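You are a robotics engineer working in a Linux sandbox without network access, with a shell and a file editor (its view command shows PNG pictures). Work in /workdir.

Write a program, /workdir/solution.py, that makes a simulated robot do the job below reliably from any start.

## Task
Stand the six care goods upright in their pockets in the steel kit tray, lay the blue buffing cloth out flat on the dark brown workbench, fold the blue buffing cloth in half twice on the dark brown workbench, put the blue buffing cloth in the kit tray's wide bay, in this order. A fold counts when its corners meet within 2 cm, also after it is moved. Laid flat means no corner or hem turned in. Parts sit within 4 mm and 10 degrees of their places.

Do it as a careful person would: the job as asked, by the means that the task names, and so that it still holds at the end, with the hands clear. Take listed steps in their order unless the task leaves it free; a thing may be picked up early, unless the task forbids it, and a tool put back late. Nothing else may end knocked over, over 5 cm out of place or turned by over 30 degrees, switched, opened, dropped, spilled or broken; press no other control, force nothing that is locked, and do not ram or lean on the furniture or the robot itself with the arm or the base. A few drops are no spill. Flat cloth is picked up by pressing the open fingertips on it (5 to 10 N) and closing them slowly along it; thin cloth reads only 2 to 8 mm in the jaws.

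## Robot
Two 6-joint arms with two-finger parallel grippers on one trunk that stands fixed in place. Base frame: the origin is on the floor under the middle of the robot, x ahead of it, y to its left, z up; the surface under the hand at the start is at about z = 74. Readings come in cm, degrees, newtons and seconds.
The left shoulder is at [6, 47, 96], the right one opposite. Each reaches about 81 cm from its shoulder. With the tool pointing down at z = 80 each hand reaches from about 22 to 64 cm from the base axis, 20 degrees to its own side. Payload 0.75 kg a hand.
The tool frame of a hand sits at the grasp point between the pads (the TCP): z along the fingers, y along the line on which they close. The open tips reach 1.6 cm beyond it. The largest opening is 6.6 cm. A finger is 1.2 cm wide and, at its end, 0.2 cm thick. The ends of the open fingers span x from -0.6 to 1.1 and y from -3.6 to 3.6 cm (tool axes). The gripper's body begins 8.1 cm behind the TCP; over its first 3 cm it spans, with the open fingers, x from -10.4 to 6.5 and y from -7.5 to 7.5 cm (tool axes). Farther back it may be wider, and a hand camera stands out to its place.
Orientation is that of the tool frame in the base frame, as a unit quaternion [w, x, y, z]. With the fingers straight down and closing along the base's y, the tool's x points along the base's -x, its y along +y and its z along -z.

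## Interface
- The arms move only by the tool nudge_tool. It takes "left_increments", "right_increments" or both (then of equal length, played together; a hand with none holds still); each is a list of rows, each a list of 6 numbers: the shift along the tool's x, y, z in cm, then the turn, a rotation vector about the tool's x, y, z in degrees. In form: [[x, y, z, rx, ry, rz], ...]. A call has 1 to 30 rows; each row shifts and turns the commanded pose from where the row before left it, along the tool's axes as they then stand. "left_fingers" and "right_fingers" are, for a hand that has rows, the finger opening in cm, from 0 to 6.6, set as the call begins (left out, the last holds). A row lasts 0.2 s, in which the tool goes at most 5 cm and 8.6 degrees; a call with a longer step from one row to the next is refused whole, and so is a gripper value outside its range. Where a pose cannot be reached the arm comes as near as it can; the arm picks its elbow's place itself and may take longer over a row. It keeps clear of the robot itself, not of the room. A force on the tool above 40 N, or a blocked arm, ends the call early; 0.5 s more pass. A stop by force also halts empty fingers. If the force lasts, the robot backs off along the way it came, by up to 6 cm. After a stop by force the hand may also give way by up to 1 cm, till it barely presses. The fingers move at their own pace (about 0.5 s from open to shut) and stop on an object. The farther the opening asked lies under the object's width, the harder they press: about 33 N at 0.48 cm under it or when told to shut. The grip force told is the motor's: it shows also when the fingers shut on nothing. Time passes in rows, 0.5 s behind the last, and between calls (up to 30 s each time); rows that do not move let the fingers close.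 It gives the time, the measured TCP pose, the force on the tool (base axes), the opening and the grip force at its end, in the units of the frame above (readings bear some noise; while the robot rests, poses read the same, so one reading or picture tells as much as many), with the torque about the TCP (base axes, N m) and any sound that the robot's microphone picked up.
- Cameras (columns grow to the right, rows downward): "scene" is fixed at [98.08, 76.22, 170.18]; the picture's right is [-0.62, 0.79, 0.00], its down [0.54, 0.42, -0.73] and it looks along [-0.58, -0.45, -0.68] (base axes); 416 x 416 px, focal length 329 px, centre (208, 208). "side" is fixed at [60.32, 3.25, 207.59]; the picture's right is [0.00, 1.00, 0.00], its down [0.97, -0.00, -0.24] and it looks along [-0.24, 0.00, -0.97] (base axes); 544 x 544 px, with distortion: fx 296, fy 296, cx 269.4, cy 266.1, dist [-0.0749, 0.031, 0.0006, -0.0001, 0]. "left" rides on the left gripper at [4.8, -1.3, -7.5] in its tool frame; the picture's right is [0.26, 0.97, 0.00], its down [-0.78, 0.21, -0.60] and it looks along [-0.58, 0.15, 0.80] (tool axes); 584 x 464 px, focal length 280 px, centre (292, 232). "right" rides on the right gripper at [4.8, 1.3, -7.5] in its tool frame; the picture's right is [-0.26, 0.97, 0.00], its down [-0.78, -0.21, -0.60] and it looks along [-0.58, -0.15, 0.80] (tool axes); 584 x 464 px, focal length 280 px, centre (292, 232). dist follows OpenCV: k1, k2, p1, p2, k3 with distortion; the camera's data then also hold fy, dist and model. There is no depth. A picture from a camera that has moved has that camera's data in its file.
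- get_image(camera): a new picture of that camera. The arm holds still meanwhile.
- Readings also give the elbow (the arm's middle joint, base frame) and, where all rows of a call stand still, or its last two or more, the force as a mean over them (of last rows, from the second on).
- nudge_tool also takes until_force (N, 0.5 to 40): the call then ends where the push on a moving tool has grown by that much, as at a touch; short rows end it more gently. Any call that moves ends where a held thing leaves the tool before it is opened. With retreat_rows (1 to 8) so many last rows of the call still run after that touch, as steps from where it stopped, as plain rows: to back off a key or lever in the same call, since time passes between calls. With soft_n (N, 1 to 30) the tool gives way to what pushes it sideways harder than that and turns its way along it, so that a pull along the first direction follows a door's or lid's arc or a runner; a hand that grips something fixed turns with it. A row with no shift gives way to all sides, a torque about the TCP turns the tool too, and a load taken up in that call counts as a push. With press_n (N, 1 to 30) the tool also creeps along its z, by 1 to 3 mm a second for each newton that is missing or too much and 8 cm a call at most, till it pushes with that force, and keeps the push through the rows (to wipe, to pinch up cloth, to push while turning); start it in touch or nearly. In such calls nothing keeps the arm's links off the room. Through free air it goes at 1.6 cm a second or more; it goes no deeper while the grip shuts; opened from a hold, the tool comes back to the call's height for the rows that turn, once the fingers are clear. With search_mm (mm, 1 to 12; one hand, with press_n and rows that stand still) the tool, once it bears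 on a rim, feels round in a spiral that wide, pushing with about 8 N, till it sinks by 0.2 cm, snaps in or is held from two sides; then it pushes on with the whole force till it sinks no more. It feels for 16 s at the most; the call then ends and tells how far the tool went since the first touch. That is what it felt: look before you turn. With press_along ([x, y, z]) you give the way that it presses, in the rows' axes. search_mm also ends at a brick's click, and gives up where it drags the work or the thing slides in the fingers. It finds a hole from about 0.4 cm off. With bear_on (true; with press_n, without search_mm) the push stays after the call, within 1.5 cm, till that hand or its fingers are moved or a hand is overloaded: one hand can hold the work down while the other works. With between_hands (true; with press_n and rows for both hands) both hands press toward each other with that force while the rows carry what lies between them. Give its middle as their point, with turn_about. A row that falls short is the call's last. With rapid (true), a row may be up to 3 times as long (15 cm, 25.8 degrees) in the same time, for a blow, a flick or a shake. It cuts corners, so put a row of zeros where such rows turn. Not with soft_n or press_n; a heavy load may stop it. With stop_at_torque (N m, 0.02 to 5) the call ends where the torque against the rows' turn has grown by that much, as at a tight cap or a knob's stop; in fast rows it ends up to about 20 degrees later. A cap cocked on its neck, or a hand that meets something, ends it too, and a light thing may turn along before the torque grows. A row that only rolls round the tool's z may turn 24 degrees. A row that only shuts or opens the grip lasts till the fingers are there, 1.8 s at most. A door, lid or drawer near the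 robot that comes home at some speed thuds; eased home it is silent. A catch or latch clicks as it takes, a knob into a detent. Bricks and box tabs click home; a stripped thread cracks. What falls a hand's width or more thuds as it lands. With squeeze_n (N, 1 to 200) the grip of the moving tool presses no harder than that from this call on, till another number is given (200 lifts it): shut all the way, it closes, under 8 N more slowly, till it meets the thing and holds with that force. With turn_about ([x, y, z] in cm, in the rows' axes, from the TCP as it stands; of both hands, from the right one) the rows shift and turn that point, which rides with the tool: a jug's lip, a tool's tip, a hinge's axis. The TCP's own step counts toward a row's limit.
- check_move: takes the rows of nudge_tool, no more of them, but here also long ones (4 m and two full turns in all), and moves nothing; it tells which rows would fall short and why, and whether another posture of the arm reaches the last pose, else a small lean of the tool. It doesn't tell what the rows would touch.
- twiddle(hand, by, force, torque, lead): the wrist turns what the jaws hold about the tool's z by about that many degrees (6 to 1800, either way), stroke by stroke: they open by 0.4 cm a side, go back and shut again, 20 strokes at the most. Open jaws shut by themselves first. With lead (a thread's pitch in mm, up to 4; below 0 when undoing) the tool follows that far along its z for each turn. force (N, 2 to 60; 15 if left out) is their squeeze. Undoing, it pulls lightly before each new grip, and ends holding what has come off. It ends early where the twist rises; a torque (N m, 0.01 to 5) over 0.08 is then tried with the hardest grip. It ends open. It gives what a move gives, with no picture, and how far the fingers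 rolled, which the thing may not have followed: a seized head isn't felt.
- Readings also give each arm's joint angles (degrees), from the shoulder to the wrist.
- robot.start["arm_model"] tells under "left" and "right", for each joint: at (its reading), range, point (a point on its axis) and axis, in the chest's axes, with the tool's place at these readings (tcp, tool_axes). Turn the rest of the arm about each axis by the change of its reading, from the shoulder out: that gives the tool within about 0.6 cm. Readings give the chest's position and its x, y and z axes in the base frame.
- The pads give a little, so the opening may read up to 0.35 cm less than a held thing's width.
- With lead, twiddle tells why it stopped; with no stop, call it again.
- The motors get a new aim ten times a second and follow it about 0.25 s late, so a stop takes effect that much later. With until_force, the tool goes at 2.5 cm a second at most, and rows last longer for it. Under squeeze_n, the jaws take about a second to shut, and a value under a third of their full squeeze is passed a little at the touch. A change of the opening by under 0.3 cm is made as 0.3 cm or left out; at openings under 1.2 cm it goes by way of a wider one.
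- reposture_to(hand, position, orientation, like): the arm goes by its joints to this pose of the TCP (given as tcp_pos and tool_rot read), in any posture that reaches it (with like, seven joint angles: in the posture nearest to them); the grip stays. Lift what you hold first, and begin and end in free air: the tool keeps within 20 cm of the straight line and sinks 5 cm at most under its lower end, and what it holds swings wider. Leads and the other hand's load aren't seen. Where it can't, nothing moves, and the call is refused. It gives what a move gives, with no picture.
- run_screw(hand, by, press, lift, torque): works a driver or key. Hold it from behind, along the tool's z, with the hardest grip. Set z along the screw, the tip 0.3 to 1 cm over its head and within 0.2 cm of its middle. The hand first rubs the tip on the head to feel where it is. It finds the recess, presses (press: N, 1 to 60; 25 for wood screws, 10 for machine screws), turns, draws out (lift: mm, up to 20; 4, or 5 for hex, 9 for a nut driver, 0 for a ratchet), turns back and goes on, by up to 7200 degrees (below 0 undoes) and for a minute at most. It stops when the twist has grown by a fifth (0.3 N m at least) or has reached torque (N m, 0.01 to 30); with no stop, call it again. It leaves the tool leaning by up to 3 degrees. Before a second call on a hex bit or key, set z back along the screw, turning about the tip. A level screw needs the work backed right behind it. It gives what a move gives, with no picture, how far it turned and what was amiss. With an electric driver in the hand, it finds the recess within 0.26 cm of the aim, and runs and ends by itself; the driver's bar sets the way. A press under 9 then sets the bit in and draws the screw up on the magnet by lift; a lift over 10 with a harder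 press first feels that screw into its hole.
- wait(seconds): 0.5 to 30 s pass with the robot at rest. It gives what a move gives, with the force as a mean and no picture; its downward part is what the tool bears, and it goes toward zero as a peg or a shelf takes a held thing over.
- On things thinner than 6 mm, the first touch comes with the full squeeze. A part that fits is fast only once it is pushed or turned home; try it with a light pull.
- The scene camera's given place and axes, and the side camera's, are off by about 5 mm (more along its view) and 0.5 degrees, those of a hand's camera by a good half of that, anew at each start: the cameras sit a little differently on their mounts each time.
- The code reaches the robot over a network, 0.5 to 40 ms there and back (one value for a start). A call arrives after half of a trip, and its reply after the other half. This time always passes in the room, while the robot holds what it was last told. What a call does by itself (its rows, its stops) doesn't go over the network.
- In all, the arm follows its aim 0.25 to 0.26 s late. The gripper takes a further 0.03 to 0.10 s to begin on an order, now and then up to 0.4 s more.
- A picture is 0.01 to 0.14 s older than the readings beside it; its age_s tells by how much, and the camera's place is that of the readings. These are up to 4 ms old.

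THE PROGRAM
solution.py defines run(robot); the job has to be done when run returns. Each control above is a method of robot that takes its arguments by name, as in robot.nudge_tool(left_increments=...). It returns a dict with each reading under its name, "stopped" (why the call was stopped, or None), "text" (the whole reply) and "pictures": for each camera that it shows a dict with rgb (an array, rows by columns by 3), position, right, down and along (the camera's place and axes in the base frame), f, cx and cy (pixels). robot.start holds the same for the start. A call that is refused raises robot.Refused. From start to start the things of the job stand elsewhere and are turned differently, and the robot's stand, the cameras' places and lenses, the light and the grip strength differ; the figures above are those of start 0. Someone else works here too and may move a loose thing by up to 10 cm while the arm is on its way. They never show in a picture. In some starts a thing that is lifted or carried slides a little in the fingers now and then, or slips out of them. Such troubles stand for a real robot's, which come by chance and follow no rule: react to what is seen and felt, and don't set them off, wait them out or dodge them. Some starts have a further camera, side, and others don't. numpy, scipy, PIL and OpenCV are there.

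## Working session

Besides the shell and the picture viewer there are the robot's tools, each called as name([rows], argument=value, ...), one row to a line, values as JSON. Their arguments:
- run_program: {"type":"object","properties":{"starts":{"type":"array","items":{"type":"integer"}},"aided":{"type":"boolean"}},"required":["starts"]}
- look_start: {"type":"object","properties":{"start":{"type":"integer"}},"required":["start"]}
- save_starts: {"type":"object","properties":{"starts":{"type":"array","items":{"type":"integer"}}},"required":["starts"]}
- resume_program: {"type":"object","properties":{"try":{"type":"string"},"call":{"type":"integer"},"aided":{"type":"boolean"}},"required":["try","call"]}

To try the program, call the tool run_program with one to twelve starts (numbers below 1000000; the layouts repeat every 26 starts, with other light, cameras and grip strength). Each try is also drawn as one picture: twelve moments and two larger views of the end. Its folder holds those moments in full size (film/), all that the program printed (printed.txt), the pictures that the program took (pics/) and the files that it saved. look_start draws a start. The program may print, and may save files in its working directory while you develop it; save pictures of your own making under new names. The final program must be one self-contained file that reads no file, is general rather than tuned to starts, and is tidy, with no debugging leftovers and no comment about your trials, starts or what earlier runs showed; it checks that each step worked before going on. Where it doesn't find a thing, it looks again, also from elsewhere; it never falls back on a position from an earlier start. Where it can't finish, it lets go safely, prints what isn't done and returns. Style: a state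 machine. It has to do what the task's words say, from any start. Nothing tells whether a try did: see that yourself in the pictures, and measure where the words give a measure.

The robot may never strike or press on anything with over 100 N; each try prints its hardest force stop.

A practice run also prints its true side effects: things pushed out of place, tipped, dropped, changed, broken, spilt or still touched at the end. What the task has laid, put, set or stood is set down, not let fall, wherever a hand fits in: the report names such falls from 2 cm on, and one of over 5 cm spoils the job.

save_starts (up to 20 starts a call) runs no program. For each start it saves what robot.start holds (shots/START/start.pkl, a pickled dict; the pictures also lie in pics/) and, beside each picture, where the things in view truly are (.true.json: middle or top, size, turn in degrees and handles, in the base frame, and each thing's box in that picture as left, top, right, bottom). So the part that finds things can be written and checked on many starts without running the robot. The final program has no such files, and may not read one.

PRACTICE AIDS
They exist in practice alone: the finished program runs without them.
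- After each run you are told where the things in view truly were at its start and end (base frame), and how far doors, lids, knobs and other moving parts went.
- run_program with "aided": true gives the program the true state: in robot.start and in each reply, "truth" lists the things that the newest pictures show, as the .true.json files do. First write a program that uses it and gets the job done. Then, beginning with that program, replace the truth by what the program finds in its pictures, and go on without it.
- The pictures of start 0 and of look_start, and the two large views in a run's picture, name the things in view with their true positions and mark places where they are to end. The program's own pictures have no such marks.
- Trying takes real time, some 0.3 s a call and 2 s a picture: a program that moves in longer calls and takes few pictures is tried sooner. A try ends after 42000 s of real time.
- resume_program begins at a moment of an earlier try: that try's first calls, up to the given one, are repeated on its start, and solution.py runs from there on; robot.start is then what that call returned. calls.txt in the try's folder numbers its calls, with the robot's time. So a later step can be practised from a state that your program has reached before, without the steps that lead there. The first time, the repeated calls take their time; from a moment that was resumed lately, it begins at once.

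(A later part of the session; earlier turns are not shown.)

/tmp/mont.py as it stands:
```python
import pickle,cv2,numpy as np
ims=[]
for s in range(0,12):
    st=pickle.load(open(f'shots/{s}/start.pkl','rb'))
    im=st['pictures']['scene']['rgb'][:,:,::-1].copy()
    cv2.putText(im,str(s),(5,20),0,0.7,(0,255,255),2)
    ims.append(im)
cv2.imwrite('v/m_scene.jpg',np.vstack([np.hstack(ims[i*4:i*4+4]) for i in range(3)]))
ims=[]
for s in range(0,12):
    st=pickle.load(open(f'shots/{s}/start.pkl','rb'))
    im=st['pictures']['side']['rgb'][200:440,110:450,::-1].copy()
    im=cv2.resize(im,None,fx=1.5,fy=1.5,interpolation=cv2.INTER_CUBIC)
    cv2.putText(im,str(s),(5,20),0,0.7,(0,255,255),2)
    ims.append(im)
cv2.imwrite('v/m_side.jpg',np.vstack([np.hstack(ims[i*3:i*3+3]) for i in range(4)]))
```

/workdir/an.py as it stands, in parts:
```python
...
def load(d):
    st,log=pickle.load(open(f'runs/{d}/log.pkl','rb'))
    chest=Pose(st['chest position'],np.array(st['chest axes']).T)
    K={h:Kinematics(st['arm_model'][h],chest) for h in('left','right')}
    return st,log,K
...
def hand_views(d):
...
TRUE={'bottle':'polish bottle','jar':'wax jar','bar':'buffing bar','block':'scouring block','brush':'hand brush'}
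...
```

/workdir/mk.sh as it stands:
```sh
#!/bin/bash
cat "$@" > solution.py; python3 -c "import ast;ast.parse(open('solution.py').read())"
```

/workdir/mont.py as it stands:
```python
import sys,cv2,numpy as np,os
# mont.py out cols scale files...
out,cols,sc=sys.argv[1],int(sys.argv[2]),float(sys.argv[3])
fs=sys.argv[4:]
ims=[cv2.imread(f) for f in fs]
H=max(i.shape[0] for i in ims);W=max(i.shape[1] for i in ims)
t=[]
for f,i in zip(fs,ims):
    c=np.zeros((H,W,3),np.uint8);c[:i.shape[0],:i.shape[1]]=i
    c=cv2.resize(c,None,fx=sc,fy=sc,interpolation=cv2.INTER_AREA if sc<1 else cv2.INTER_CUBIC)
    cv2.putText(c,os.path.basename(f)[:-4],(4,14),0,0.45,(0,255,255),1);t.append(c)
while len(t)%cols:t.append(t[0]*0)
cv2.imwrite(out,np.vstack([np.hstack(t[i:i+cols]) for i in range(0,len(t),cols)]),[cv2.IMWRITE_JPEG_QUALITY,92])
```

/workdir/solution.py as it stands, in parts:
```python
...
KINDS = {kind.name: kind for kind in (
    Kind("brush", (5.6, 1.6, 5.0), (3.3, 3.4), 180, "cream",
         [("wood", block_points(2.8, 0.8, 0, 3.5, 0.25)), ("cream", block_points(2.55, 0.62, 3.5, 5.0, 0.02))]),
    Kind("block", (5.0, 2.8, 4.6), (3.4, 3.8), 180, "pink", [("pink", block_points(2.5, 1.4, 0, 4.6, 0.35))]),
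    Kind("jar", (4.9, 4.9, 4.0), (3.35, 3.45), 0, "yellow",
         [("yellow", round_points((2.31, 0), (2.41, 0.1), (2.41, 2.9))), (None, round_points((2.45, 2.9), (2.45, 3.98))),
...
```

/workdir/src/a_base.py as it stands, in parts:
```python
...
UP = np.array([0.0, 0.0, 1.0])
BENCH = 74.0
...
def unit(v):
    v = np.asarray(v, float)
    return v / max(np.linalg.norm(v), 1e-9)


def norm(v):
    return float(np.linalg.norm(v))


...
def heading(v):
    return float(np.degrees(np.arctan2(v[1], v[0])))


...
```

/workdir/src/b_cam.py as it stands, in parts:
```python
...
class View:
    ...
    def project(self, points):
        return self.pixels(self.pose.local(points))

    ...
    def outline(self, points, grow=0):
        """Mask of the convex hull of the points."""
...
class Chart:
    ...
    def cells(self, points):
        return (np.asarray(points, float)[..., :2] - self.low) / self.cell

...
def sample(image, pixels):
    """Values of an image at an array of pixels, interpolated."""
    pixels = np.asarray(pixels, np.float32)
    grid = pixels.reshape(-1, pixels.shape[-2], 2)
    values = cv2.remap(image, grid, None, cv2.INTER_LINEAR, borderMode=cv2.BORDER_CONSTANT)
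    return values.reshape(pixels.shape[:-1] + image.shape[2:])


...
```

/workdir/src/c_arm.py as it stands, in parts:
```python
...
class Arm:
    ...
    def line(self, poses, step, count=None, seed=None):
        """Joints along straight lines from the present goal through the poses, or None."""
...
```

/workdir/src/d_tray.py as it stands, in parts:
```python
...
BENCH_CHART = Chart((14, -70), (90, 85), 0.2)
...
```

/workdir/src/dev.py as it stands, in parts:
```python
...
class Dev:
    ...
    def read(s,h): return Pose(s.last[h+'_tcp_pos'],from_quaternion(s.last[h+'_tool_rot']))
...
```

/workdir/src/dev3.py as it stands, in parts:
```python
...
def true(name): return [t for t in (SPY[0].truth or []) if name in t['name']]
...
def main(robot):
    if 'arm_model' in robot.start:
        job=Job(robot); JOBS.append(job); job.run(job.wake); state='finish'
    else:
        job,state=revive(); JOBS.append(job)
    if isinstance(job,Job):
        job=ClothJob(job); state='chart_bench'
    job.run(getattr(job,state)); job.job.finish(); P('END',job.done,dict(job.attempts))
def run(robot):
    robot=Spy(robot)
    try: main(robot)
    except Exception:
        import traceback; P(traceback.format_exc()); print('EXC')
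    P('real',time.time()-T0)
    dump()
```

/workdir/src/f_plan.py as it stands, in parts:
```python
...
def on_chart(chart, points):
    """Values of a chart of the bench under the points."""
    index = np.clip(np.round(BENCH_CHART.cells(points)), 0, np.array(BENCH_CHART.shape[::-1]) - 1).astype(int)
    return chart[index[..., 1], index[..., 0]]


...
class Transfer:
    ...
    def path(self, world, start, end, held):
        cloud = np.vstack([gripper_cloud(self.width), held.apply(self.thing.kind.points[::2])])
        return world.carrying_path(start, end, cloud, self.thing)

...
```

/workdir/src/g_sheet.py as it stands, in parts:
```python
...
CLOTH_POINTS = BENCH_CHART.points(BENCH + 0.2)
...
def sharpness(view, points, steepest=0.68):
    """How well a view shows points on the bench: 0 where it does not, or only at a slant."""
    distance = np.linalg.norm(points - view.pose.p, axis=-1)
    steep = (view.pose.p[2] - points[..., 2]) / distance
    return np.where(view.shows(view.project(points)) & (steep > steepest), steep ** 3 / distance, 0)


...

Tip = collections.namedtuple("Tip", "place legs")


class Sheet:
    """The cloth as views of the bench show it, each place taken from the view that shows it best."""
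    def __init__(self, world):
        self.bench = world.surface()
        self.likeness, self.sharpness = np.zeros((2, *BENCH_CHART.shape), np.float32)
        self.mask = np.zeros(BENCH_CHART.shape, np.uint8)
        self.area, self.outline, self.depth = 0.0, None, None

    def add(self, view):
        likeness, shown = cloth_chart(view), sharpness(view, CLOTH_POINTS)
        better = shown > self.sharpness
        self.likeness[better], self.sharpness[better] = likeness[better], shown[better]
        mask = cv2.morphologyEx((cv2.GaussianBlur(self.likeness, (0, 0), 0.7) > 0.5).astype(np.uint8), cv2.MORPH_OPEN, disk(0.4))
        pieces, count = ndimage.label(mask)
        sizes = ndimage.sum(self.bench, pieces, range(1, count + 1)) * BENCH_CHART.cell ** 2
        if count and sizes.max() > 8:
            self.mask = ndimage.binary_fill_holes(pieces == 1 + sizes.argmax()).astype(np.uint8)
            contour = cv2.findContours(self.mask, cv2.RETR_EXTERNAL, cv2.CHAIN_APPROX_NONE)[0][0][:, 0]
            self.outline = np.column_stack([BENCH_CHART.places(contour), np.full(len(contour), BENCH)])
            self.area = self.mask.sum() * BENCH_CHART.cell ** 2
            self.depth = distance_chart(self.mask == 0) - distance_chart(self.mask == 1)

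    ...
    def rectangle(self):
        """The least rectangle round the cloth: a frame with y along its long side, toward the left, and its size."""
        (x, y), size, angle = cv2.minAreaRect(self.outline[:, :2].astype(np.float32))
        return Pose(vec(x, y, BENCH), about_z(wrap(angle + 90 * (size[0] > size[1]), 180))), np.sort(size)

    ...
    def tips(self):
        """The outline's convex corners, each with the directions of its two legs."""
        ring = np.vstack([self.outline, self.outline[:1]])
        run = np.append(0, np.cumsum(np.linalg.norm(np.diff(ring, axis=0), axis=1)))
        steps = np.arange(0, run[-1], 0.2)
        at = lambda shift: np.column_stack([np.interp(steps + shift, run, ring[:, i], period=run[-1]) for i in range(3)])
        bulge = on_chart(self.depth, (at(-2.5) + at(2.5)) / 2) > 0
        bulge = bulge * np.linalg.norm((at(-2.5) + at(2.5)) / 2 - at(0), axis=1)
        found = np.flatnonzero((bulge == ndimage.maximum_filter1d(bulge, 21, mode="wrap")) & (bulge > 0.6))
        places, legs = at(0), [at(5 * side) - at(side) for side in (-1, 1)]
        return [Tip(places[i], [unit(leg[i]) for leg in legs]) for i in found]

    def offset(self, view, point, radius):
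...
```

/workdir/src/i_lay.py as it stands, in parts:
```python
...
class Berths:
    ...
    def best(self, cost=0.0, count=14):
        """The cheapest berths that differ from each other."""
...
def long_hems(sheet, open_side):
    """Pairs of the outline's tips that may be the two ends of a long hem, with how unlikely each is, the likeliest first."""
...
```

```bash
cd /workdir; ls runs | tail -3; tail -20 runs/119_start1/out.txt | cut -c1-200
```

```text
117_start1
118_start1
119_start1
[0 352s] Traceback (most recent call last):
  File "solution.py", line 2991, in run
    try: main(robot)
         ~~~~^^^^^^^
  File "solution.py", line 2983, in main
    job=Job(robot); JOBS.append(job); job.run(job.wake); state='finish'
  File "solution.py", line 2274, in __init__
    self.body = Body(robot)
                ~~~~^^^^^^^
  File "solution.py", line 571, in __init__
    self.left, self.right = Arm("left", robot.start), Arm("right", robot.start)
                                                      ~~~^^^^^^^^^^^^^^^^^^^^^^
  File "solution.py", line 431, in __init__
    self.given_mount = self.read.inverse() @ View(start["pictures"][side]).pose
                                                  ~~~~~~~~~~~~~~~~~^^^^^^
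KeyError: 'right'

[0 352s] real 243.2208914756775
```

```bash
cd /workdir && sed -i "s/    if 'arm_model' in robot.start:/    if robot.start['clock']<1:/" src/dev3.py && ./mk.sh src/[a-k]_*.py src/dev3.py && wc -l solution.py
```

```text
2995 solution.py
```

resume_program(try="014_start1", call=277, aided=true)

```text
start 1: the program ran to its end; ended at 1061 s after 410 calls; force stops 0; side effects: none; picture: runs/120_start1/film.png
truly, at the start (base frame, cm): steel kit tray middle [37.1, 32.0, 75.4], turned -91.0 degrees; polish bottle middle [59.5, 35.2, 78.4], turned -171.0 degrees; wax jar middle [62.9, 8.6, 76.0], turned -174.0 degrees; buffing bar middle [72.6, 32.4, 77.1], turned -46.0 degrees; buffing bar middle [60.2, 19.6, 77.1], turned 83.0 degrees; scouring block middle [75.7, 38.5, 76.3], turned 22.0 degrees; hand brush middle [60.2, 27.6, 76.5], turned -128.0 degrees; blue buffing cloth middle [47.2, -7.3, 76.7], its own corners [[48.4, -13.6, 74.2], [57.3, -13.3, 74.1], [50.3, -12.5, 79.3], [38.9, 1.7, 74.1]], 17% lying open; dark brown workbench top [60.0, -30.5, 74.0], turned -90.0 degrees; kit tray's wide bay top [37.0, 28.5, 74.4], turned -91.0 degrees
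truly, at the end (base frame, cm): steel kit tray middle [37.2, 31.9, 75.4], turned -92.0 degrees; polish bottle middle [28.0, 41.8, 78.8], turned -169.0 degrees; wax jar middle [33.4, 41.6, 76.4], turned -125.0 degrees; buffing bar middle [38.8, 43.3, 77.5], turned -92.0 degrees; buffing bar middle [38.7, 39.5, 77.5], turned 89.0 degrees; scouring block middle [42.9, 41.4, 76.7], turned 88.0 degrees; hand brush middle [47.3, 41.2, 76.9], turned -92.0 degrees; blue buffing cloth middle [34.5, 27.8, 75.5], its own corners [[29.5, 35.6, 77.2], [27.1, 33.6, 74.8], [27.2, 35.2, 74.5], [26.9, 32.0, 74.6]], 24% lying open; dark brown workbench top [60.0, -30.5, 74.0], turned -90.0 degrees; kit tray's wide bay top [37.1, 28.4, 74.4], turned -92.0 degrees
```

```bash
cd /workdir && grep -v -E 'pressed|views|KEPT' runs/120_start1/out.txt | sed 's/array//g; s/  */ /g' | cut -c1-210 | head -120; ls runs/120_start1/*.jpg
```

```text
[277 352s] REVIVED /workdir/runs/014_start1/ck_277.pkl 0.10 finish
[282 354s] tray share 1.00 1 57 [0. 0. 0.] [-0. -0.02 -0.02 -0.02 -0.03 -0.09]
[296 386s] TRUE decide open 0.17 top 81.9 [[48.0, -13.8, 0.2], [56.9, -13.5, 0.1], [49.9, -12.7, 5.3], [38.5, 1.5, 0.1]] gaps [ 5.6 8.8 8.9 18. 18.9 23.7] level 23.7
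[296 386s] shape [17.57 17.99] fill 0.618 [1.7 0.7 0.3 6.5]
[296 386s] SPREAD area 195 []
[296 386s] plan [38.6 2.6] [ 56.6 -13. ] [(([40.85, 0.6 ]), 229, 9.0), (([ 54.35, -11.25]), 49, 12.0)] lay [ 41.5 -10. ] 6 -1 hang 22.0 cost 0.2
[298 392s] offset [-0.07 0.06] misfit 6.9 cloth 23
[308 402s] pinched right 0.31
[310 408s] offset [-0.46 -1. ] misfit 5.0 cloth 23
[318 421s] pinched left 0.27
[319 426s] span 25.8 lag 0.21
[320 427s] span 27.7 lag 0.46
[321 427s] span 29.9 lag 0.47
[322 428s] span 31.6 lag 1.00
[325 430s] TRUE hang open 0.17 top 101.7 [[61.5, -19.7, 3.0], [61.6, -24.0, 22.9], [65.9, 0.4, 10.4], [63.9, 9.4, 22.6]] gaps [15.3 20.4 21.9 27.8 33.5 35.2] level 33.5
[337 456s] TRUE decide open 0.51 top 78.0 [[53.2, -20.5, 0.1], [32.2, -28.5, 0.1], [49.3, 0.3, 0.1], [33.2, 6.6, 1.1]] gaps [17.3 21.2 22.5 33.5 33.7 35.1] level 35.1
[337 456s] shape [23.06 36.56] fill 0.672 [0.6 1.8 3.2 3.7]
[337 456s] SPREAD area 566 [(4.5, ([31., 8.]), ([ 52., -20.])), (6.3, ([ 30., -28.]), ([49., 0.])), (6.6, ([28., 4.]), ([ 52., -20.])), (6.7, ([49., 0.]), ([ 34., -28.]))]
[337 456s] plan [30.85 8. ] [ 52.2 -20.23] [(([32.1, 5.5]), 37, 0.0), (([ 49.95, -18.73]), 37, 0.0)] lay [47.5 -5.5] 0 1 hang 28.0 cost 1.0
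[339 458s] offset [0.17 0.04] misfit 0.3 cloth 33
[348 472s] pinched right 0.27
[350 478s] offset [ 1.61 -0.67] misfit 2.3 cloth 24
[357 490s] pinched left 0.28
[358 496s] span 27.1 lag 0.01
[359 496s] span 28.1 lag 0.21
[360 497s] span 29.2 lag 0.28
[361 498s] span 30.5 lag 0.16
[362 498s] span 31.6 lag 0.26
[363 499s] span 32.4 lag 0.69
[364 500s] span 32.9 lag 1.35
[367 502s] TRUE hang open 0.23 top 107.0 [[27.4, -22.0, 29.6], [19.9, -17.3, 10.0], [30.1, -1.1, 23.2], [25.7, 10.9, 32.7]] gaps [15.9 21.5 22. 23.3 33.1 36.7] level 32.9
[379 526s] TRUE decide open 0.51 top 77.7 [[62.2, -25.1, 0.1], [40.0, -16.3, 3.6], [59.1, -0.7, 0.1], [61.7, 11.8, 2.9]] gaps [13.1 24.1 24.6 24.9 35.5 37. ] level 36.9
[379 526s] shape [24.89 38.32] fill 0.616 [1.5 3.1 0.6 3.3]
[379 526s] SPREAD area 587 [(3.7, ([63., 13.]), ([ 61., -25.])), (4.1, ([ 38., -17.]), ([63., 13.])), (4.2, ([57., 12.]), ([ 61., -25.])), (6.2, ([66., 6.]), ([ 61., -25.]))]
[379 526s] plan [62.8 12.98] [ 61.37 -24.8 ] [(([61.05, 10.73]), -25, 25.0), (([ 61.12, -22.05]), -2, 14.0)] lay [47.5 -5.5] 0 1 hang 28.0 cost 1.0
[381 530s] offset [0.07 0.11] misfit 0.4 cloth 33
[389 542s] pinched right 0.27
[391 548s] offset [ 0.01 -2.38] misfit 4.0 cloth 19
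[399 566s] pinched left 0.34
[400 572s] span 29.8 lag -0.02
[401 572s] span 30.8 lag 0.23
[402 573s] span 31.6 lag 0.61
[403 574s] span 32.1 lag 1.27
[406 576s] TRUE hang open 0.23 top 108.4 [[26.5, -21.4, 29.3], [19.8, -14.6, 11.4], [29.4, 1.2, 21.7], [24.2, 11.7, 30.3]] gaps [14.5 20.3 21.2 24. 32.7 33.2] level 33.2
[417 600s] TRUE decide open 0.49 top 77.7 [[61.5, -19.9, 0.1], [40.1, -14.1, 3.5], [59.0, 2.3, 0.1], [60.4, 11.0, 0.1]] gaps [ 8.8 22.3 22.4 25.3 30.9 32.5] level 32.3
[417 600s] shape [25.27 37.17] fill 0.609 [1.9 1.7 0.5 3.7]
[417 600s] SPREAD area 572 [(3.0, ([57., 14.]), ([ 63., -22.])), (4.5, ([61., 14.]), ([ 63., -22.])), (5.5, ([ 38., -15.]), ([61., 14.])), (5.8, ([56., 12.]), ([ 63., -22.]))]
[417 600s] plan [57.12 13.92] [ 62.93 -21.6 ] [(([58.12, 11.42]), 9, 24.0), (([ 61.68, -18.85]), 9, 19.0)] lay [47.5 -5.5] 0 1 hang 28.0 cost 1.0
[419 603s] offset [0.17 0.01] misfit 0.3 cloth 29
[427 616s] pinched right 0.25
[429 622s] offset [ 0.24 -2.67] misfit 2.0 cloth 16
[429 622s] TROUBLE spread the cloth does not lie as it was seen
[443 650s] TRUE decide open 0.48 top 77.7 [[61.7, -19.7, 0.1], [40.4, -14.8, 3.5], [59.6, 0.8, 0.1], [61.0, 9.5, 0.1]] gaps [ 8.8 20.6 22.1 25. 29.2 32. ] level 31.9
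[443 650s] shape [23.97 35.97] fill 0.631 [0.9 1.1 4.6 3.1]
[443 650s] SPREAD area 544 [(6.4, ([57., 11.]), ([ 56., -23.])), (6.6, ([57., 11.]), ([ 63., -22.])), (6.6, ([ 39., -15.]), ([57., 11.])), (6.9, ([ 39., -15.]), ([67., 5.]))]
[443 650s] plan [57. 11.37] [ 55.84 -22.96] [(([57.5 , 8.87]), -2, 24.0), (([ 55.59, -20.21]), -2, 2.0)] lay [47.5 -5.5] 0 1 hang 28.0 cost 1.0
[445 653s] offset [0.37 0.25] misfit 2.0 cloth 31
[453 662s] pinched left 0.34
[455 667s] offset [0.61 0.11] misfit 1.4 cloth 48
[462 679s] pinched right 0.25
[463 685s] span 26.2 lag -0.04
[464 686s] span 28.3 lag 0.05
[465 686s] span 30.3 lag 0.27
[466 687s] span 31.4 lag 1.33
[469 689s] TRUE hang open 0.25 top 106.8 [[32.1, -19.2, 28.7], [20.8, -16.6, 17.5], [29.8, 2.8, 19.6], [29.9, 10.7, 31.9]] gaps [14.6 16.1 21.5 23.9 30.2 32.2] level 30.0
[481 714s] TRUE decide open 0.43 top 77.2 [[67.5, -19.1, 0.1], [44.5, -15.6, 2.8], [59.1, 3.5, 0.1], [65.3, 11.9, 0.1]] gaps [10.4 23.4 24.1 24.2 31.1 34.6] level 34.5
[481 714s] shape [24.43 35.66] fill 0.565 [2.6 4. 0.7 2.4]
[481 714s] SPREAD area 493 [(6.7, ([59., 10.]), ([ 68., -20.])), (7.5, ([65., 13.]), ([ 68., -20.])), (8.3, ([ 47., -20.]), ([65., 13.])), (8.3, ([ 47., -20.]), ([65., 13.]))]
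[481 714s] plan [66. 12.4] [ 46.2 -19.8] [(([64.25, 10.15]), -32, 34.0), (([ 47.95, -17.55]), -32, 0.0)] lay [ 41.5 -10. ] 6 -1 hang 22.0 cost 0.2
[483 717s] offset [-0.03 -0.06] misfit 0.6 cloth 45
[491 730s] pinched right 0.24
[493 736s] offset [-0.19 -1.45] misfit 2.1 cloth 27
[500 753s] pinched left 0.36
[501 757s] span 29.1 lag 0.04
[502 758s] span 31.3 lag 0.06
[503 758s] span 32.8 lag 0.76
[506 761s] TRUE hang open 0.25 top 101.1 [[62.9, -18.0, 7.9], [57.3, -22.1, 23.3], [60.3, 7.0, 14.2], [56.7, 9.4, 23.2]] gaps [10. 16.9 25.9 30.6 31.5 32. ] level 31.5
[517 784s] TRUE decide open 0.52 top 77.7 [[52.3, -18.2, 0.1], [27.0, -25.7, 1.0], [41.9, 5.5, 0.1], [27.1, 7.4, 0.1]] gaps [14.9 25.9 26.4 33.1 34.6 35.9] level 35.9
[517 784s] shape [25.08 36.75] fill 0.632 [1. 0.9 3.5 0.9]
[517 784s] SPREAD area 583 [(3.3, ([24., 7.]), ([ 51., -19.])), (4.1, ([ 28., -28.]), ([42., 5.])), (4.5, ([ 28., -28.]), ([24., 7.])), (5.1, ([26., 8.]), ([ 51., -19.]))]
[517 784s] plan [41.51 5.2 ] [ 28.32 -27.52] [(([40.01, 2.7 ]), -22, 0.0), (([ 29.57, -24.77]), -22, 0.0)] lay [47.5 -5.5] 0 1 hang 28.0 cost 1.0
[519 788s] offset [ 0.31 -0.32] misfit 2.5 cloth 31
[527 797s] pinched right 0.27
[529 803s] offset [-0.21 -0.72] misfit 0.7 cloth 26
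[536 815s] pinched left 0.2
[537 819s] span 26.6 lag -0.25
[538 820s] span 28.6 lag -0.06
[539 820s] span 30.9 lag -0.13
[540 821s] span 32.5 lag 0.52
[541 822s] span 33.2 lag 2.00
[544 824s] TRUE hang open 0.12 top 107.0 [[27.8, -24.8, 9.5], [25.9, -23.9, 31.2], [26.9, 11.0, 31.0], [25.1, 7.8, 3.8]] gaps [21.8 27.4 33.2 34.9 41.8 41.9] level 35.8
[556 848s] TRUE decide open 0.87 top 76.4 [[43.4, -30.3, 0.6], [57.9, -22.4, 1.9], [63.8, 12.2, 0.1], [36.2, 6.4, 2.2]] gaps [16.6 28.3 35.1 36.1 37.4 47.1] level 47.1
[556 848s] shape [29.76 39.85] fill 0.861 [0.5 1.4 1.4 0.9]
[556 848s] SPREAD area 1021 [(2.7, ([ 44., -30.]), ([36., 6.])), (4.2, ([64., 12.]), ([ 64., -23.])), (7.7, ([36., 6.]), ([64., 12.])), (8.2, ([36., 6.]), ([ 64., -23.]))]
[556 848s] plan [35.63 6.43] [ 43.72 -29.72] [(([37.38, 4.93]), 13, 0.0), (([ 43.97, -26.97]), 13, 0.0)] lay [43. -5.5] 0 -1 hang 28.0 cost 0.6
[558 852s] offset [-0.25 -0.17] misfit 0.4 cloth 34
[567 865s] pinched right 0.27
[569 871s] offset [-0.34 -1.8 ] misfit 1.4 cloth 33
[577 884s] pinched left 0.36
[578 890s] span 29.5 lag 0.04
[579 890s] span 30.0 lag 0.76
[582 892s] TRUE hang open 0.13 top 106.4 [[64.6, -21.1, 28.3], [65.9, -23.4, 7.9], [61.4, 11.9, 7.0], [62.8, 9.8, 30.4]] gaps [20.6 23.5 31. 35.6 39.4 40.2] level 35.6
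[594 920s] TRUE decide open 0.94 top 76.6 [[28.4, -24.5, 0.3], [56.7, -23.1, 0.1], [54.4, 16.1, 0.1], [28.1, 11.0, 1.2]] gaps [26.8 28.3 35.5 39.3 44.5 48.2] level 48.2
[594 920s] shape [29.64 39.38] fill 0.936 [0.5 0.3 0.5 0.4]
[594 920s] FOLD1 [(([40.88, 11.41]), -86, 0.0), (([ 42.61, -21.6 ]), 94, 0.0)] lay [ 40. -23.5] 18 -1 cost 2.7
[596 923s] offset [-0.01 0. ] misfit 1.9 cloth 330
[605 932s] pinched right 0.2
[607 937s] offset [-0.04 -0.09] misfit 5.0 cloth 355
[615 946s] pinched left 0.21
[618 952s] TRUE hang open 0.14 top 93.2 [[59.9, -37.0, 4.0], [60.6, -36.3, 5.0], [49.1, 0.6, 5.4], [46.3, -4.9, 7.2]] gaps [ 1.4 6.4 34.6 35. 38.7 39.1] level 39.1
[621 960s] why {'joints left': 4}
[628 972s] TRUE decide open 0.49 top 76.3 [[51.6, -40.6, 0.1], [52.0, -39.8, 0.1], [40.2, -2.7, 0.1], [38.5, -6.8, 0.1]] gaps [ 0.9 4.4 35.7 36.2 38.9 39.6] level 39.6
[628 972s] shape [14.91 39.45] fill 0.935 [0.1 0.1 0.6 0.5]
[628 972s] shape [14.91 39.45] fill 0.935 [0.1 0.1 0.6 0.5]
[628 972s] FOLD2 [ 51.95 -39.61] [40.43 -2.71] -90 0 0.0
[630 975s] offset [-0.1 -0.02] misfit 0.8 cloth 28
[632 978s] offset [0.05 0.4 ] misfit 0.5 cloth 27
[642 992s] TRUE arch in [-1.2 -0.5 37.8 34.9] side [5.4 6.1 7.8 4.8] z [0.1 0.1 0.1 0.1] top 76.1 max 39.1
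[645 995s] TRUE shut 0.24 in [-1. -0.8 37.7 34.8] side [3.5 6.4 7.7 4.7] z [0.3 0.1 0.1 0.1] top 76.8 max 38.8
[647 1001s] TRUE down in [35.4 38.2 38.3 34.8] side [4.6 4.4 6.9 3.8] z [4.9 0.2 0.1 0.1] top 78.9 max 6.1
runs/120_start1/sheet_0296.jpg
runs/120_start1/sheet_0337.jpg
runs/120_start1/sheet_0379.jpg
runs/120_start1/sheet_0417.jpg
runs/120_start1/sheet_0443.jpg
runs/120_start1/sheet_0481.jpg
runs/120_start1/sheet_0517.jpg
runs/120_start1/sheet_0556.jpg
runs/120_start1/sheet_0594.jpg
runs/120_start1/sheet_0628.jpg
runs/120_start1/sheet_0656.jpg
```

```bash
cd /workdir && grep -v -E 'pressed|views|KEPT' runs/120_start1/out.txt | sed 's/array//g; s/  */ /g' | cut -c1-210 | tail -n +121; python3 mont.py v/a.jpg 4 1.3 runs/120_start1/sheet_*.jpg
```

```text
[650 1005s] TRUE free in [36.7 38.4 38.3 34.8] side [6.3 5.2 7.1 3.9] z [3. 0.2 0.1 0.1] top 78.1 max 4.7
[656 1011s] TRUE decide open 0.25 top 78.1 [[39.6, -4.7, 3.0], [38.0, -3.5, 0.2], [39.9, -3.0, 0.1], [37.9, -7.3, 0.1]] gaps [2. 3.4 3.4 3.8 4.2 4.7] level 4.7
[656 1011s] shape [14.6 20.38] fill 0.937 [0.4 0.5 0.3 0.3]
[656 1011s] shape [14.6 20.38] fill 0.937 [0.4 0.5 0.3 0.3]
[659 1019s] tray share 0.99 1 109 [0. 0. 0.] [ 0.16 0.29 -0.09 -0.53 0.11 0.12]
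[659 1019s] STOW [39.83 -3.17] 90 -10 11.0 way 1 [14.6 20.38]
[661 1022s] offset [0.03 0.04] misfit 1.8 cloth 30
[673 1036s] TRUE arch in [ 1.5 0.3 -0.1 3.4] side [4. 1.7 4.6 1.6] z [0.4 0.2 0.1 0.1] top 77.6 max 4.6
[676 1040s] TRUE shut 0.45 in [1.3 1.1 0.2 3.4] side [4.1 0.7 2.7 1.4] z [3.8 0.7 0.9 0.1] top 78.0 max 5.1
[679 1047s] TRUE hang open 0.06 top 106.3 [[47.6, 29.4, 31.3], [42.9, 26.2, 29.8], [41.4, 25.5, 27.0], [43.3, 25.8, 26.4]] gaps [2. 3.3 3.4 5.9 7.4 8.5] level 7.3
[681 1052s] TRUE down open 0.22 top 79.4 [[31.0, 34.1, 4.7], [27.2, 32.5, 2.9], [26.4, 32.2, 0.5], [26.5, 31.5, 0.6]] gaps [0.7 2.5 2.6 4.5 6.5 6.6] level 5.2
[683 1054s] why {'joints left': 3, 'room left 2': 1}
[685 1058s] tray share 1.00 1 58 [0. 0. 0.] [-0.11 -0.22 -0.06 -0.05 -0.02 -0.01]
[686 1058s] TRUE FINAL open 0.24 top 78.5 [[29.1, 35.3, 3.2], [26.7, 33.3, 0.8], [26.8, 34.9, 0.5], [26.5, 31.7, 0.6]] gaps [1.6 1.6 3.2 3.6 3.9 5.1] level 4.4
[686 1058s] DONE [0, 1, 2, 4, 3, 5]
[687 1061s] END ['flat', 'first fold', 'second fold', 'bay'] {'spread': 8, 'trouble': 1, 'first fold': 1, 'second fold': 1, 'stow': 1}
[687 1061s] real 1641.7241678237915
```

View /workdir/v/a.jpg

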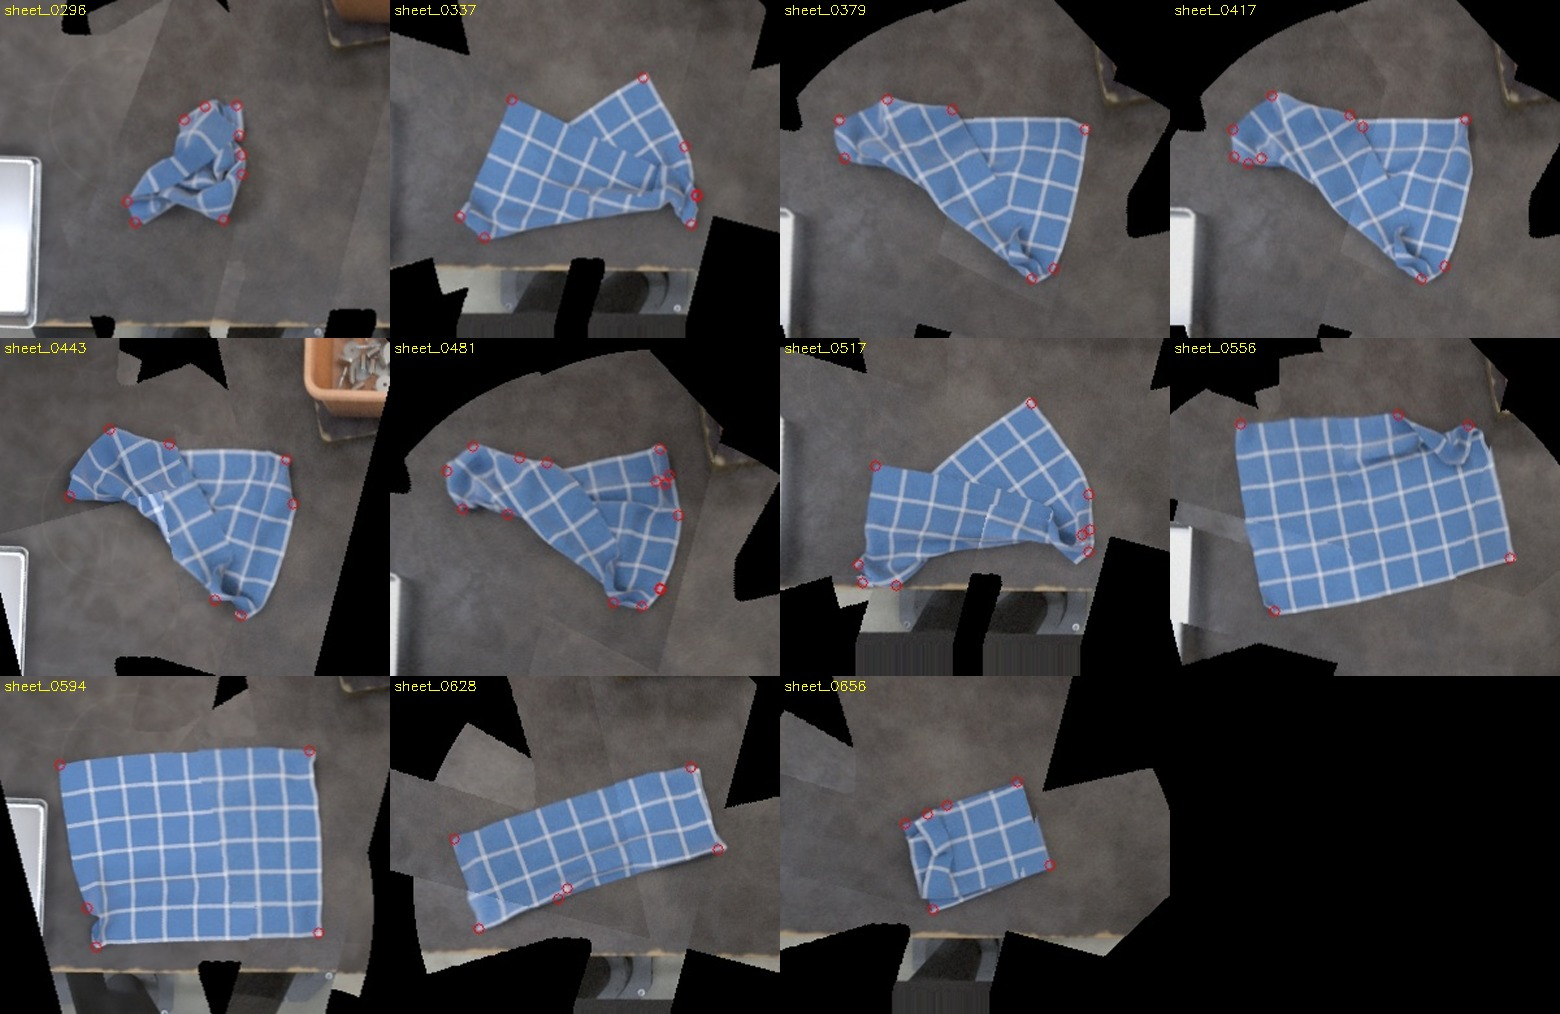

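```bash
cd /workdir
cat an.py tsheet.py; ls runs/120_start1/pics | head -5; grep -n "views" runs/120_start1/out.txt | head -20
```

```text
import sys,pickle,json,glob,os
for _f in sorted(glob.glob('/workdir/src/[a-z]_*.py')): exec(compile(open(_f).read(),_f,'exec'))
np.set_printoptions(linewidth=200,suppress=True,precision=2)
def load(d):
    st,log=pickle.load(open(f'runs/{d}/log.pkl','rb'))
    chest=Pose(st['chest position'],np.array(st['chest axes']).T)
    K={h:Kinematics(st['arm_model'][h],chest) for h in('left','right')}
    return st,log,K
def rd(r,h): return Pose(r[h+'_tcp_pos'],from_quaternion(r[h+'_tool_rot']))
def shot(s):
    st=pickle.load(open(f'shots/{s}/start.pkl','rb')); th={}
    for f in sorted(glob.glob(f'shots/{s}/pics/*.true.json')):
        for t in json.load(open(f))['things']: th[(t['name'],tuple(t.get('centre',t.get('top'))))]=t
    return st,list(th.values())
def named(th,n): return [t for t in th if t['name']==n]
def save(f,rgb): cv2.imwrite('v/'+f,np.ascontiguousarray(rgb[:,:,::-1]),[cv2.IMWRITE_JPEG_QUALITY,92])
def grid(ims,cols):
    ims=list(ims)
    while len(ims)%cols: ims.append(ims[0]*0)
    return np.vstack([np.hstack(ims[i:i+cols]) for i in range(0,len(ims),cols)])
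def hand_views(d):
    L=pickle.load(open(f'runs/{d}/log.pkl','rb')); out=[]
    fs=sorted([f[:-4] for f in glob.glob(f'runs/{d}/pics/*.png') if f.endswith(('_left.png','_right.png'))],key=lambda f:int(os.path.basename(f).split('_')[0]))
    fs=fs[-len(L['log']):]
    for e,f in zip(L['log'],fs):
        assert f.endswith(e['side'])
        j=json.load(open(f+'.json')); j['rgb']=cv2.imread(f+'.png')[:,:,::-1]
        v=View(j); v.given=v.pose; v.pose=Pose(*e['pose']); v.q=e['q']; v.e=e; v.bench_tint=e.get('tint',v.bench_tint); v.f=f; v.n=e['n']; v.side=e['side']
        v.tool=v.pose@Pose(*e['mount']).inverse()
        for side in(-1,1): v.hide(v.tool.apply(finger_points(side,e['opening'])),6)
        out.append(v)
    return L,out
TRUE={'bottle':'polish bottle','jar':'wax jar','bar':'buffing bar','block':'scouring block','brush':'hand brush'}
def draw(im,v,t,col=(0,255,255),k=1,off=(0,0)):
    for c,_,px in t.drawn(v): cv2.polylines(im,[np.round(((px+0.5-off)*k-0.5)*16).astype(np.int32)],True,col,1,cv2.LINE_AA,4)
def crop(v,ts,size=260,r=6.0,c=None):
    c=ts[0].middle if c is None else c; p=v.project(c); r=v.focal[0]*r/v.pose.local(c)[2]; k=size/2/r; off=p+0.5-r
    im=cv2.warpAffine(v.rgb,np.array([[k,0,(0.5-off[0])*k-0.5],[0,k,(0.5-off[1])*k-0.5]]),(size,size),flags=cv2.INTER_CUBIC)
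    im=(255*(im/255.)**0.75).astype(np.uint8)
    for t in ts: draw(im,v,t,k=k,off=off)
    return im
exec(open('an.py').read())
def P(*a): pass
class Loader(pickle.Unpickler):
    def persistent_load(s,p): return globals()[p[1]] if p[0]=='cls' else None if p[0]=='robot' else KINDS[p[1]]
def job_of(f):
    with open(f,'rb') as fh: pickle.load(fh); return Loader(fh).load()
def mosaic(sheet,views,c,r=32,k=5):
    im=np.zeros(BENCH_CHART.shape+(3,),np.uint8); best=np.zeros(BENCH_CHART.shape); pts=BENCH_CHART.points(BENCH+0.2)
    for v in views:
        s=sharpness(v,pts); b=s>best; im[b]=sample(v.rgb,v.project(pts))[b]; best[b]=s[b]
    im=(255*(im/255.)**0.7).astype(np.uint8)
    if sheet.outline is not None:
        cv2.polylines(im,[np.round(BENCH_CHART.cells(sheet.outline)).astype(np.int32)],True,(255,255,0),1)
        for t in sheet.tips(): cv2.circle(im,tuple(np.round(BENCH_CHART.cells(t.place)).astype(int).tolist()),4,(255,0,0),1)
    return cv2.getRectSubPix(im,(2*r*5,2*r*5),tuple(map(float,BENCH_CHART.cells(c)))).transpose(1,0,2)[::-1,::-1]
if __name__=='__main__':
    ims=[]
    for n in (1,2,4,5,6,8,9,10,12,13,14,24):
        d='014_start%d'%n; L,vs=hand_views(d); job=job_of(glob.glob('runs/%s/ck_*.pkl'%d)[0])
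        vs=[v for v in vs[7:20] if v.pose.p[2]>104]; s=Sheet(job.world)
        for v in vs: s.add(v)
        print(n,len(vs),round(s.area),s.unseen().sum(),len(s.tips()),s.rectangle()[1]); ims.append(mosaic(s,vs,s.outline.mean(0),22))
    save('a.jpg',cv2.resize(grid(ims,4),None,fx=1.3,fy=1.3))
314_left.json
314_left.png
316_left.json
316_left.png
317_right.json
5:[296 386s]   views 5
22:[337 456s]   views 3
42:[379 526s]   views 3
59:[417 600s]   views 3
70:[443 650s]   views 3
87:[481 714s]   views 3
103:[517 784s]   views 3
121:[556 848s]   views 3
136:[594 920s]   views 3
149:[628 972s]   views 2
162:[656 1011s]   views 2
```

```bash
cd /workdir && python3 - <<'E'
s=open('src/g_sheet.py').read()
s=s.replace('''Tip = collections.namedtuple("Tip", "place legs")
''','''def weave_chart(view):
    """For each cell, a complex number whose angle is four times the heading of the cloth's white lines there."""
    blueness = cv2.GaussianBlur(sample(view.tint[..., 1] - view.tint[..., 0], view.project(CLOTH_POINTS)), (0, 0), 1.2)
    slope = np.gradient(blueness, axis=1) + 1j * np.gradient(blueness, axis=0)
    return slope ** 4 / (np.abs(slope) ** 2 + 1e-9)


Tip = collections.namedtuple("Tip", "place legs bulge")
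''')
s=s.replace('''        self.mask = np.zeros(BENCH_CHART.shape, np.uint8)
''','''        self.mask, self.weave = np.zeros(BENCH_CHART.shape, np.uint8), np.zeros(BENCH_CHART.shape, complex)
''')
s=s.replace('''likeness[better], shown[better]
''','''likeness[better], shown[better]
        self.weave[better] = weave_chart(view)[better]
''')
s=s.replace('''[unit(leg[i]) for leg in legs]) for i in found]
''','''[unit(leg[i]) for leg in legs], bulge[i]) for i in found]

    def alignment(self, start, way, inward, length):
        """How well the white lines follow a hem that runs from `start` along `way`: from -1 to 1, for each quarter of it."""
        points = start + np.linspace(0, length, 160)[:, None, None] * way + np.arange(-1, 5.5, 0.25)[:, None] * inward
        weave = (on_chart(self.weave, points) * (on_chart(self.depth, points) > 0.6)).reshape(4, -1)
        return (weave.sum(1) * np.exp(-4j * np.radians(heading(way)))).real / (np.abs(weave).sum(1) + 1e-3)
''')
open('src/g_sheet.py','w').write(s)
E
cat > sh.py <<'E'
exec(open('an.py').read())
import re,gzip
def P(*a): pass
WHY=collections.Counter()
class Loader(pickle.Unpickler):
    def persistent_load(s,p): return None if p[0] in('none','robot') else globals()[p[1]] if p[0]=='cls' else KINDS[p[1]]
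def job_of(f):
    with (gzip.open(f) if f.endswith('z') else open(f,'rb')) as fh: pickle.load(fh); return Loader(fh).load()
def sheets(d):
    L,vs=hand_views(d); world=job_of(sorted(glob.glob('runs/%s/ck_*.pkz'%d),key=os.path.getmtime)[-1]).world; true=None
    for l in open('runs/%s/out.txt'%d):
        m=re.match(r'\[(\d+) .*TRUE decide open (\S+) top (\S+) (\[\[.*\]\])',l)
        if m: true=(float(m[2]),float(m[3]),np.array(eval(m[4]))+BENCH*UP)
        m=re.match(r'\[(\d+) .* views (\d+)',l)
        if m:
            s=Sheet(world); s.n=int(m[1]); s.true=true; s.run=d; s.views=[v for v in vs if v.n<=s.n][-int(m[2]):]
            for v in s.views: s.add(v)
            yield s
def mosaic(sheet,r=27,k=1.3,lines=(),text=''):
    im=np.zeros(BENCH_CHART.shape+(3,),np.uint8); best=np.zeros(BENCH_CHART.shape)
    for v in sheet.views:
        s=sharpness(v,CLOTH_POINTS); b=s>best; im[b]=sample(v.rgb,v.project(CLOTH_POINTS))[b]; best[b]=s[b]
    im=(255*(im/255.)**0.7).astype(np.uint8); px=lambda p:tuple(np.round(BENCH_CHART.cells(p)).astype(int).tolist())
    for t in sheet.tips(): cv2.circle(im,px(t.place),4,(255,0,0),1)
    if sheet.true:
        for c in sheet.true[2]: cv2.circle(im,px(c),1,(255,255,0),2)
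    for i,(a,b) in enumerate(lines): cv2.line(im,px(a),px(b),((0,255,0),(255,0,255))[i>0],1)
    im=cv2.getRectSubPix(im,(int(r*8),int(r*10)),tuple(map(float,BENCH_CHART.cells(sheet.rectangle()[0].p)))).transpose(1,0,2)[::-1,::-1]
    im=cv2.resize(np.ascontiguousarray(im),None,fx=k,fy=k); cv2.putText(im,'%s/%d %s'%(sheet.run.replace('_start','.'),sheet.n,text),(2,12),0,0.42,(255,255,0)); return im
E
cat > t.py <<'E'
exec(open('sh.py').read())
for s in list(sheets('120_start1'))[1:9]:
    m=s.outline.mean(0); print(s.n)
    for d,a,b in long_hems(s,np.zeros(3))[:4]:
        way=unit(b-a); inw=np.cross(way,UP); inw*=np.sign(inw@(m-a))
        print('  %.1f'%d,a[:2].round(),b[:2].round(),'len %.1f'%norm(a-b),s.alignment(a,way,inw,norm(b-a)),[int(np.argmin(np.linalg.norm(s.true[2]-p,axis=1))) for p in (a,b)],[round(t.bulge,2) for p in (a,b) for t in s.tips() if norm(t.place-p)<0.1])
E
python3 t.py
```

```text
337
  4.5 [31.  8.] [ 52. -20.] len 35.4 [-0.12 -0.34 -0.01  0.69] [3, 0] [np.float64(1.44), np.float64(1.46)]
  6.3 [ 30. -28.] [49.  0.] len 33.6 [-0.22  0.29  0.48  0.57] [1, 2] [np.float64(1.84), np.float64(1.49)]
  6.6 [28.  4.] [ 52. -20.] len 34.7 [-0.04 -0.11  0.21  0.45] [3, 0] [np.float64(0.74), np.float64(1.46)]
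  6.7 [49.  0.] [ 34. -28.] len 32.1 [0.72 0.63 0.63 0.22] [2, 1] [np.float64(1.49), np.float64(0.62)]
379
  3.7 [63. 13.] [ 61. -25.] len 37.8 [-0.36 -0.33  0.42  0.47] [3, 0] [np.float64(1.01), np.float64(1.28)]
  4.1 [ 38. -17.] [63. 13.] len 38.2 [0.12 0.09 0.02 0.18] [1, 3] [np.float64(1.02), np.float64(1.01)]
  4.2 [57. 12.] [ 61. -25.] len 37.3 [-0.22  0.05  0.26  0.17] [3, 0] [np.float64(0.88), np.float64(1.28)]
  6.2 [66.  6.] [ 61. -25.] len 30.7 [-0.55 -0.34  0.43  0.59] [3, 0] [np.float64(0.72), np.float64(1.28)]
417
  3.0 [57. 14.] [ 63. -22.] len 36.0 [-0.38  0.09  0.29  0.09] [3, 0] [np.float64(1.18), np.float64(1.75)]
  4.5 [61. 14.] [ 63. -22.] len 35.8 [-0.26 -0.28  0.34  0.29] [3, 0] [np.float64(0.89), np.float64(1.75)]
  5.5 [ 38. -15.] [61. 14.] len 37.0 [-0.07 -0.03 -0.04  0.24] [1, 3] [np.float64(0.92), np.float64(0.89)]
  5.8 [56. 12.] [ 63. -22.] len 34.0 [-0.09  0.24  0.23  0.02] [3, 0] [np.float64(1.1), np.float64(1.75)]
443
  6.4 [57. 11.] [ 56. -23.] len 34.3 [-0.31 -0.23 -0.06  0.28] [3, 0] [np.float64(1.46), np.float64(0.64)]
  6.6 [57. 11.] [ 63. -22.] len 33.8 [-0.37  0.01  0.26  0.04] [3, 0] [np.float64(1.46), np.float64(1.32)]
  6.6 [ 39. -15.] [57. 11.] len 32.2 [-0.1  -0.16 -0.31  0.37] [1, 3] [np.float64(1.51), np.float64(1.46)]
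  6.9 [ 39. -15.] [67.  5.] len 35.0 [-0.29  0.51  0.46  0.33] [1, 3] [np.float64(1.51), np.float64(0.89)]
481
  6.7 [59. 10.] [ 68. -20.] len 31.7 [0.03 0.28 0.24 0.56] [3, 0] [np.float64(1.27), np.float64(1.49)]
  7.5 [65. 13.] [ 68. -20.] len 33.0 [-0.06 -0.27 -0.09  0.53] [3, 0] [np.float64(0.9), np.float64(1.49)]
  8.3 [ 47. -20.] [65. 13.] len 37.5 [ 0.39 -0.16 -0.15 -0.08] [1, 3] [np.float64(0.63), np.float64(0.9)]
  8.3 [ 47. -20.] [65. 13.] len 37.5 [ 0.43 -0.21 -0.15 -0.09] [1, 3] [np.float64(0.63), np.float64(0.9)]
517
  3.3 [24.  7.] [ 51. -19.] len 37.9 [-0.2  -0.3   0.23  0.51] [3, 0] [np.float64(1.48), np.float64(1.46)]
  4.1 [ 28. -28.] [42.  5.] len 35.3 [0.32 0.42 0.52 0.5 ] [1, 2] [np.float64(1.34), np.float64(1.55)]
  4.5 [ 28. -28.] [24.  7.] len 35.0 [0.07 0.17 0.11 0.32] [1, 3] [np.float64(1.34), np.float64(1.48)]
  5.1 [26.  8.] [ 51. -19.] len 36.3 [-0.35 -0.49  0.37  0.64] [3, 0] [np.float64(0.89), np.float64(1.46)]
556
  2.7 [ 44. -30.] [36.  6.] len 37.0 [0.58 0.69 0.65 0.65] [0, 3] [np.float64(1.47), np.float64(0.88)]
  4.2 [64. 12.] [ 64. -23.] len 35.1 [ 0.49  0.53  0.33 -0.09] [2, 1] [np.float64(1.38), np.float64(1.15)]
  7.7 [36.  6.] [64. 12.] len 29.2 [0.72 0.58 0.74 0.64] [3, 2] [np.float64(0.88), np.float64(1.38)]
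  8.2 [36.  6.] [ 64. -23.] len 41.3 [-0.46 -0.36 -0.31 -0.05] [3, 1] [np.float64(0.88), np.float64(1.15)]
594
  1.6 [54. 16.] [ 57. -23.] len 38.4 [0.67 0.66 0.63 0.6 ] [2, 1] [np.float64(1.44), np.float64(1.47)]
  3.3 [ 29. -24.] [26. 10.] len 34.2 [0.68 0.65 0.71 0.44] [0, 3] [np.float64(1.51), np.float64(1.64)]
  5.5 [ 29. -24.] [32. 12.] len 35.7 [0.57 0.6  0.63 0.3 ] [0, 3] [np.float64(1.51), np.float64(0.62)]
  5.7 [ 29. -24.] [ 57. -23.] len 28.1 [0.64 0.73 0.63 0.58] [0, 1] [np.float64(1.51), np.float64(1.47)]
```

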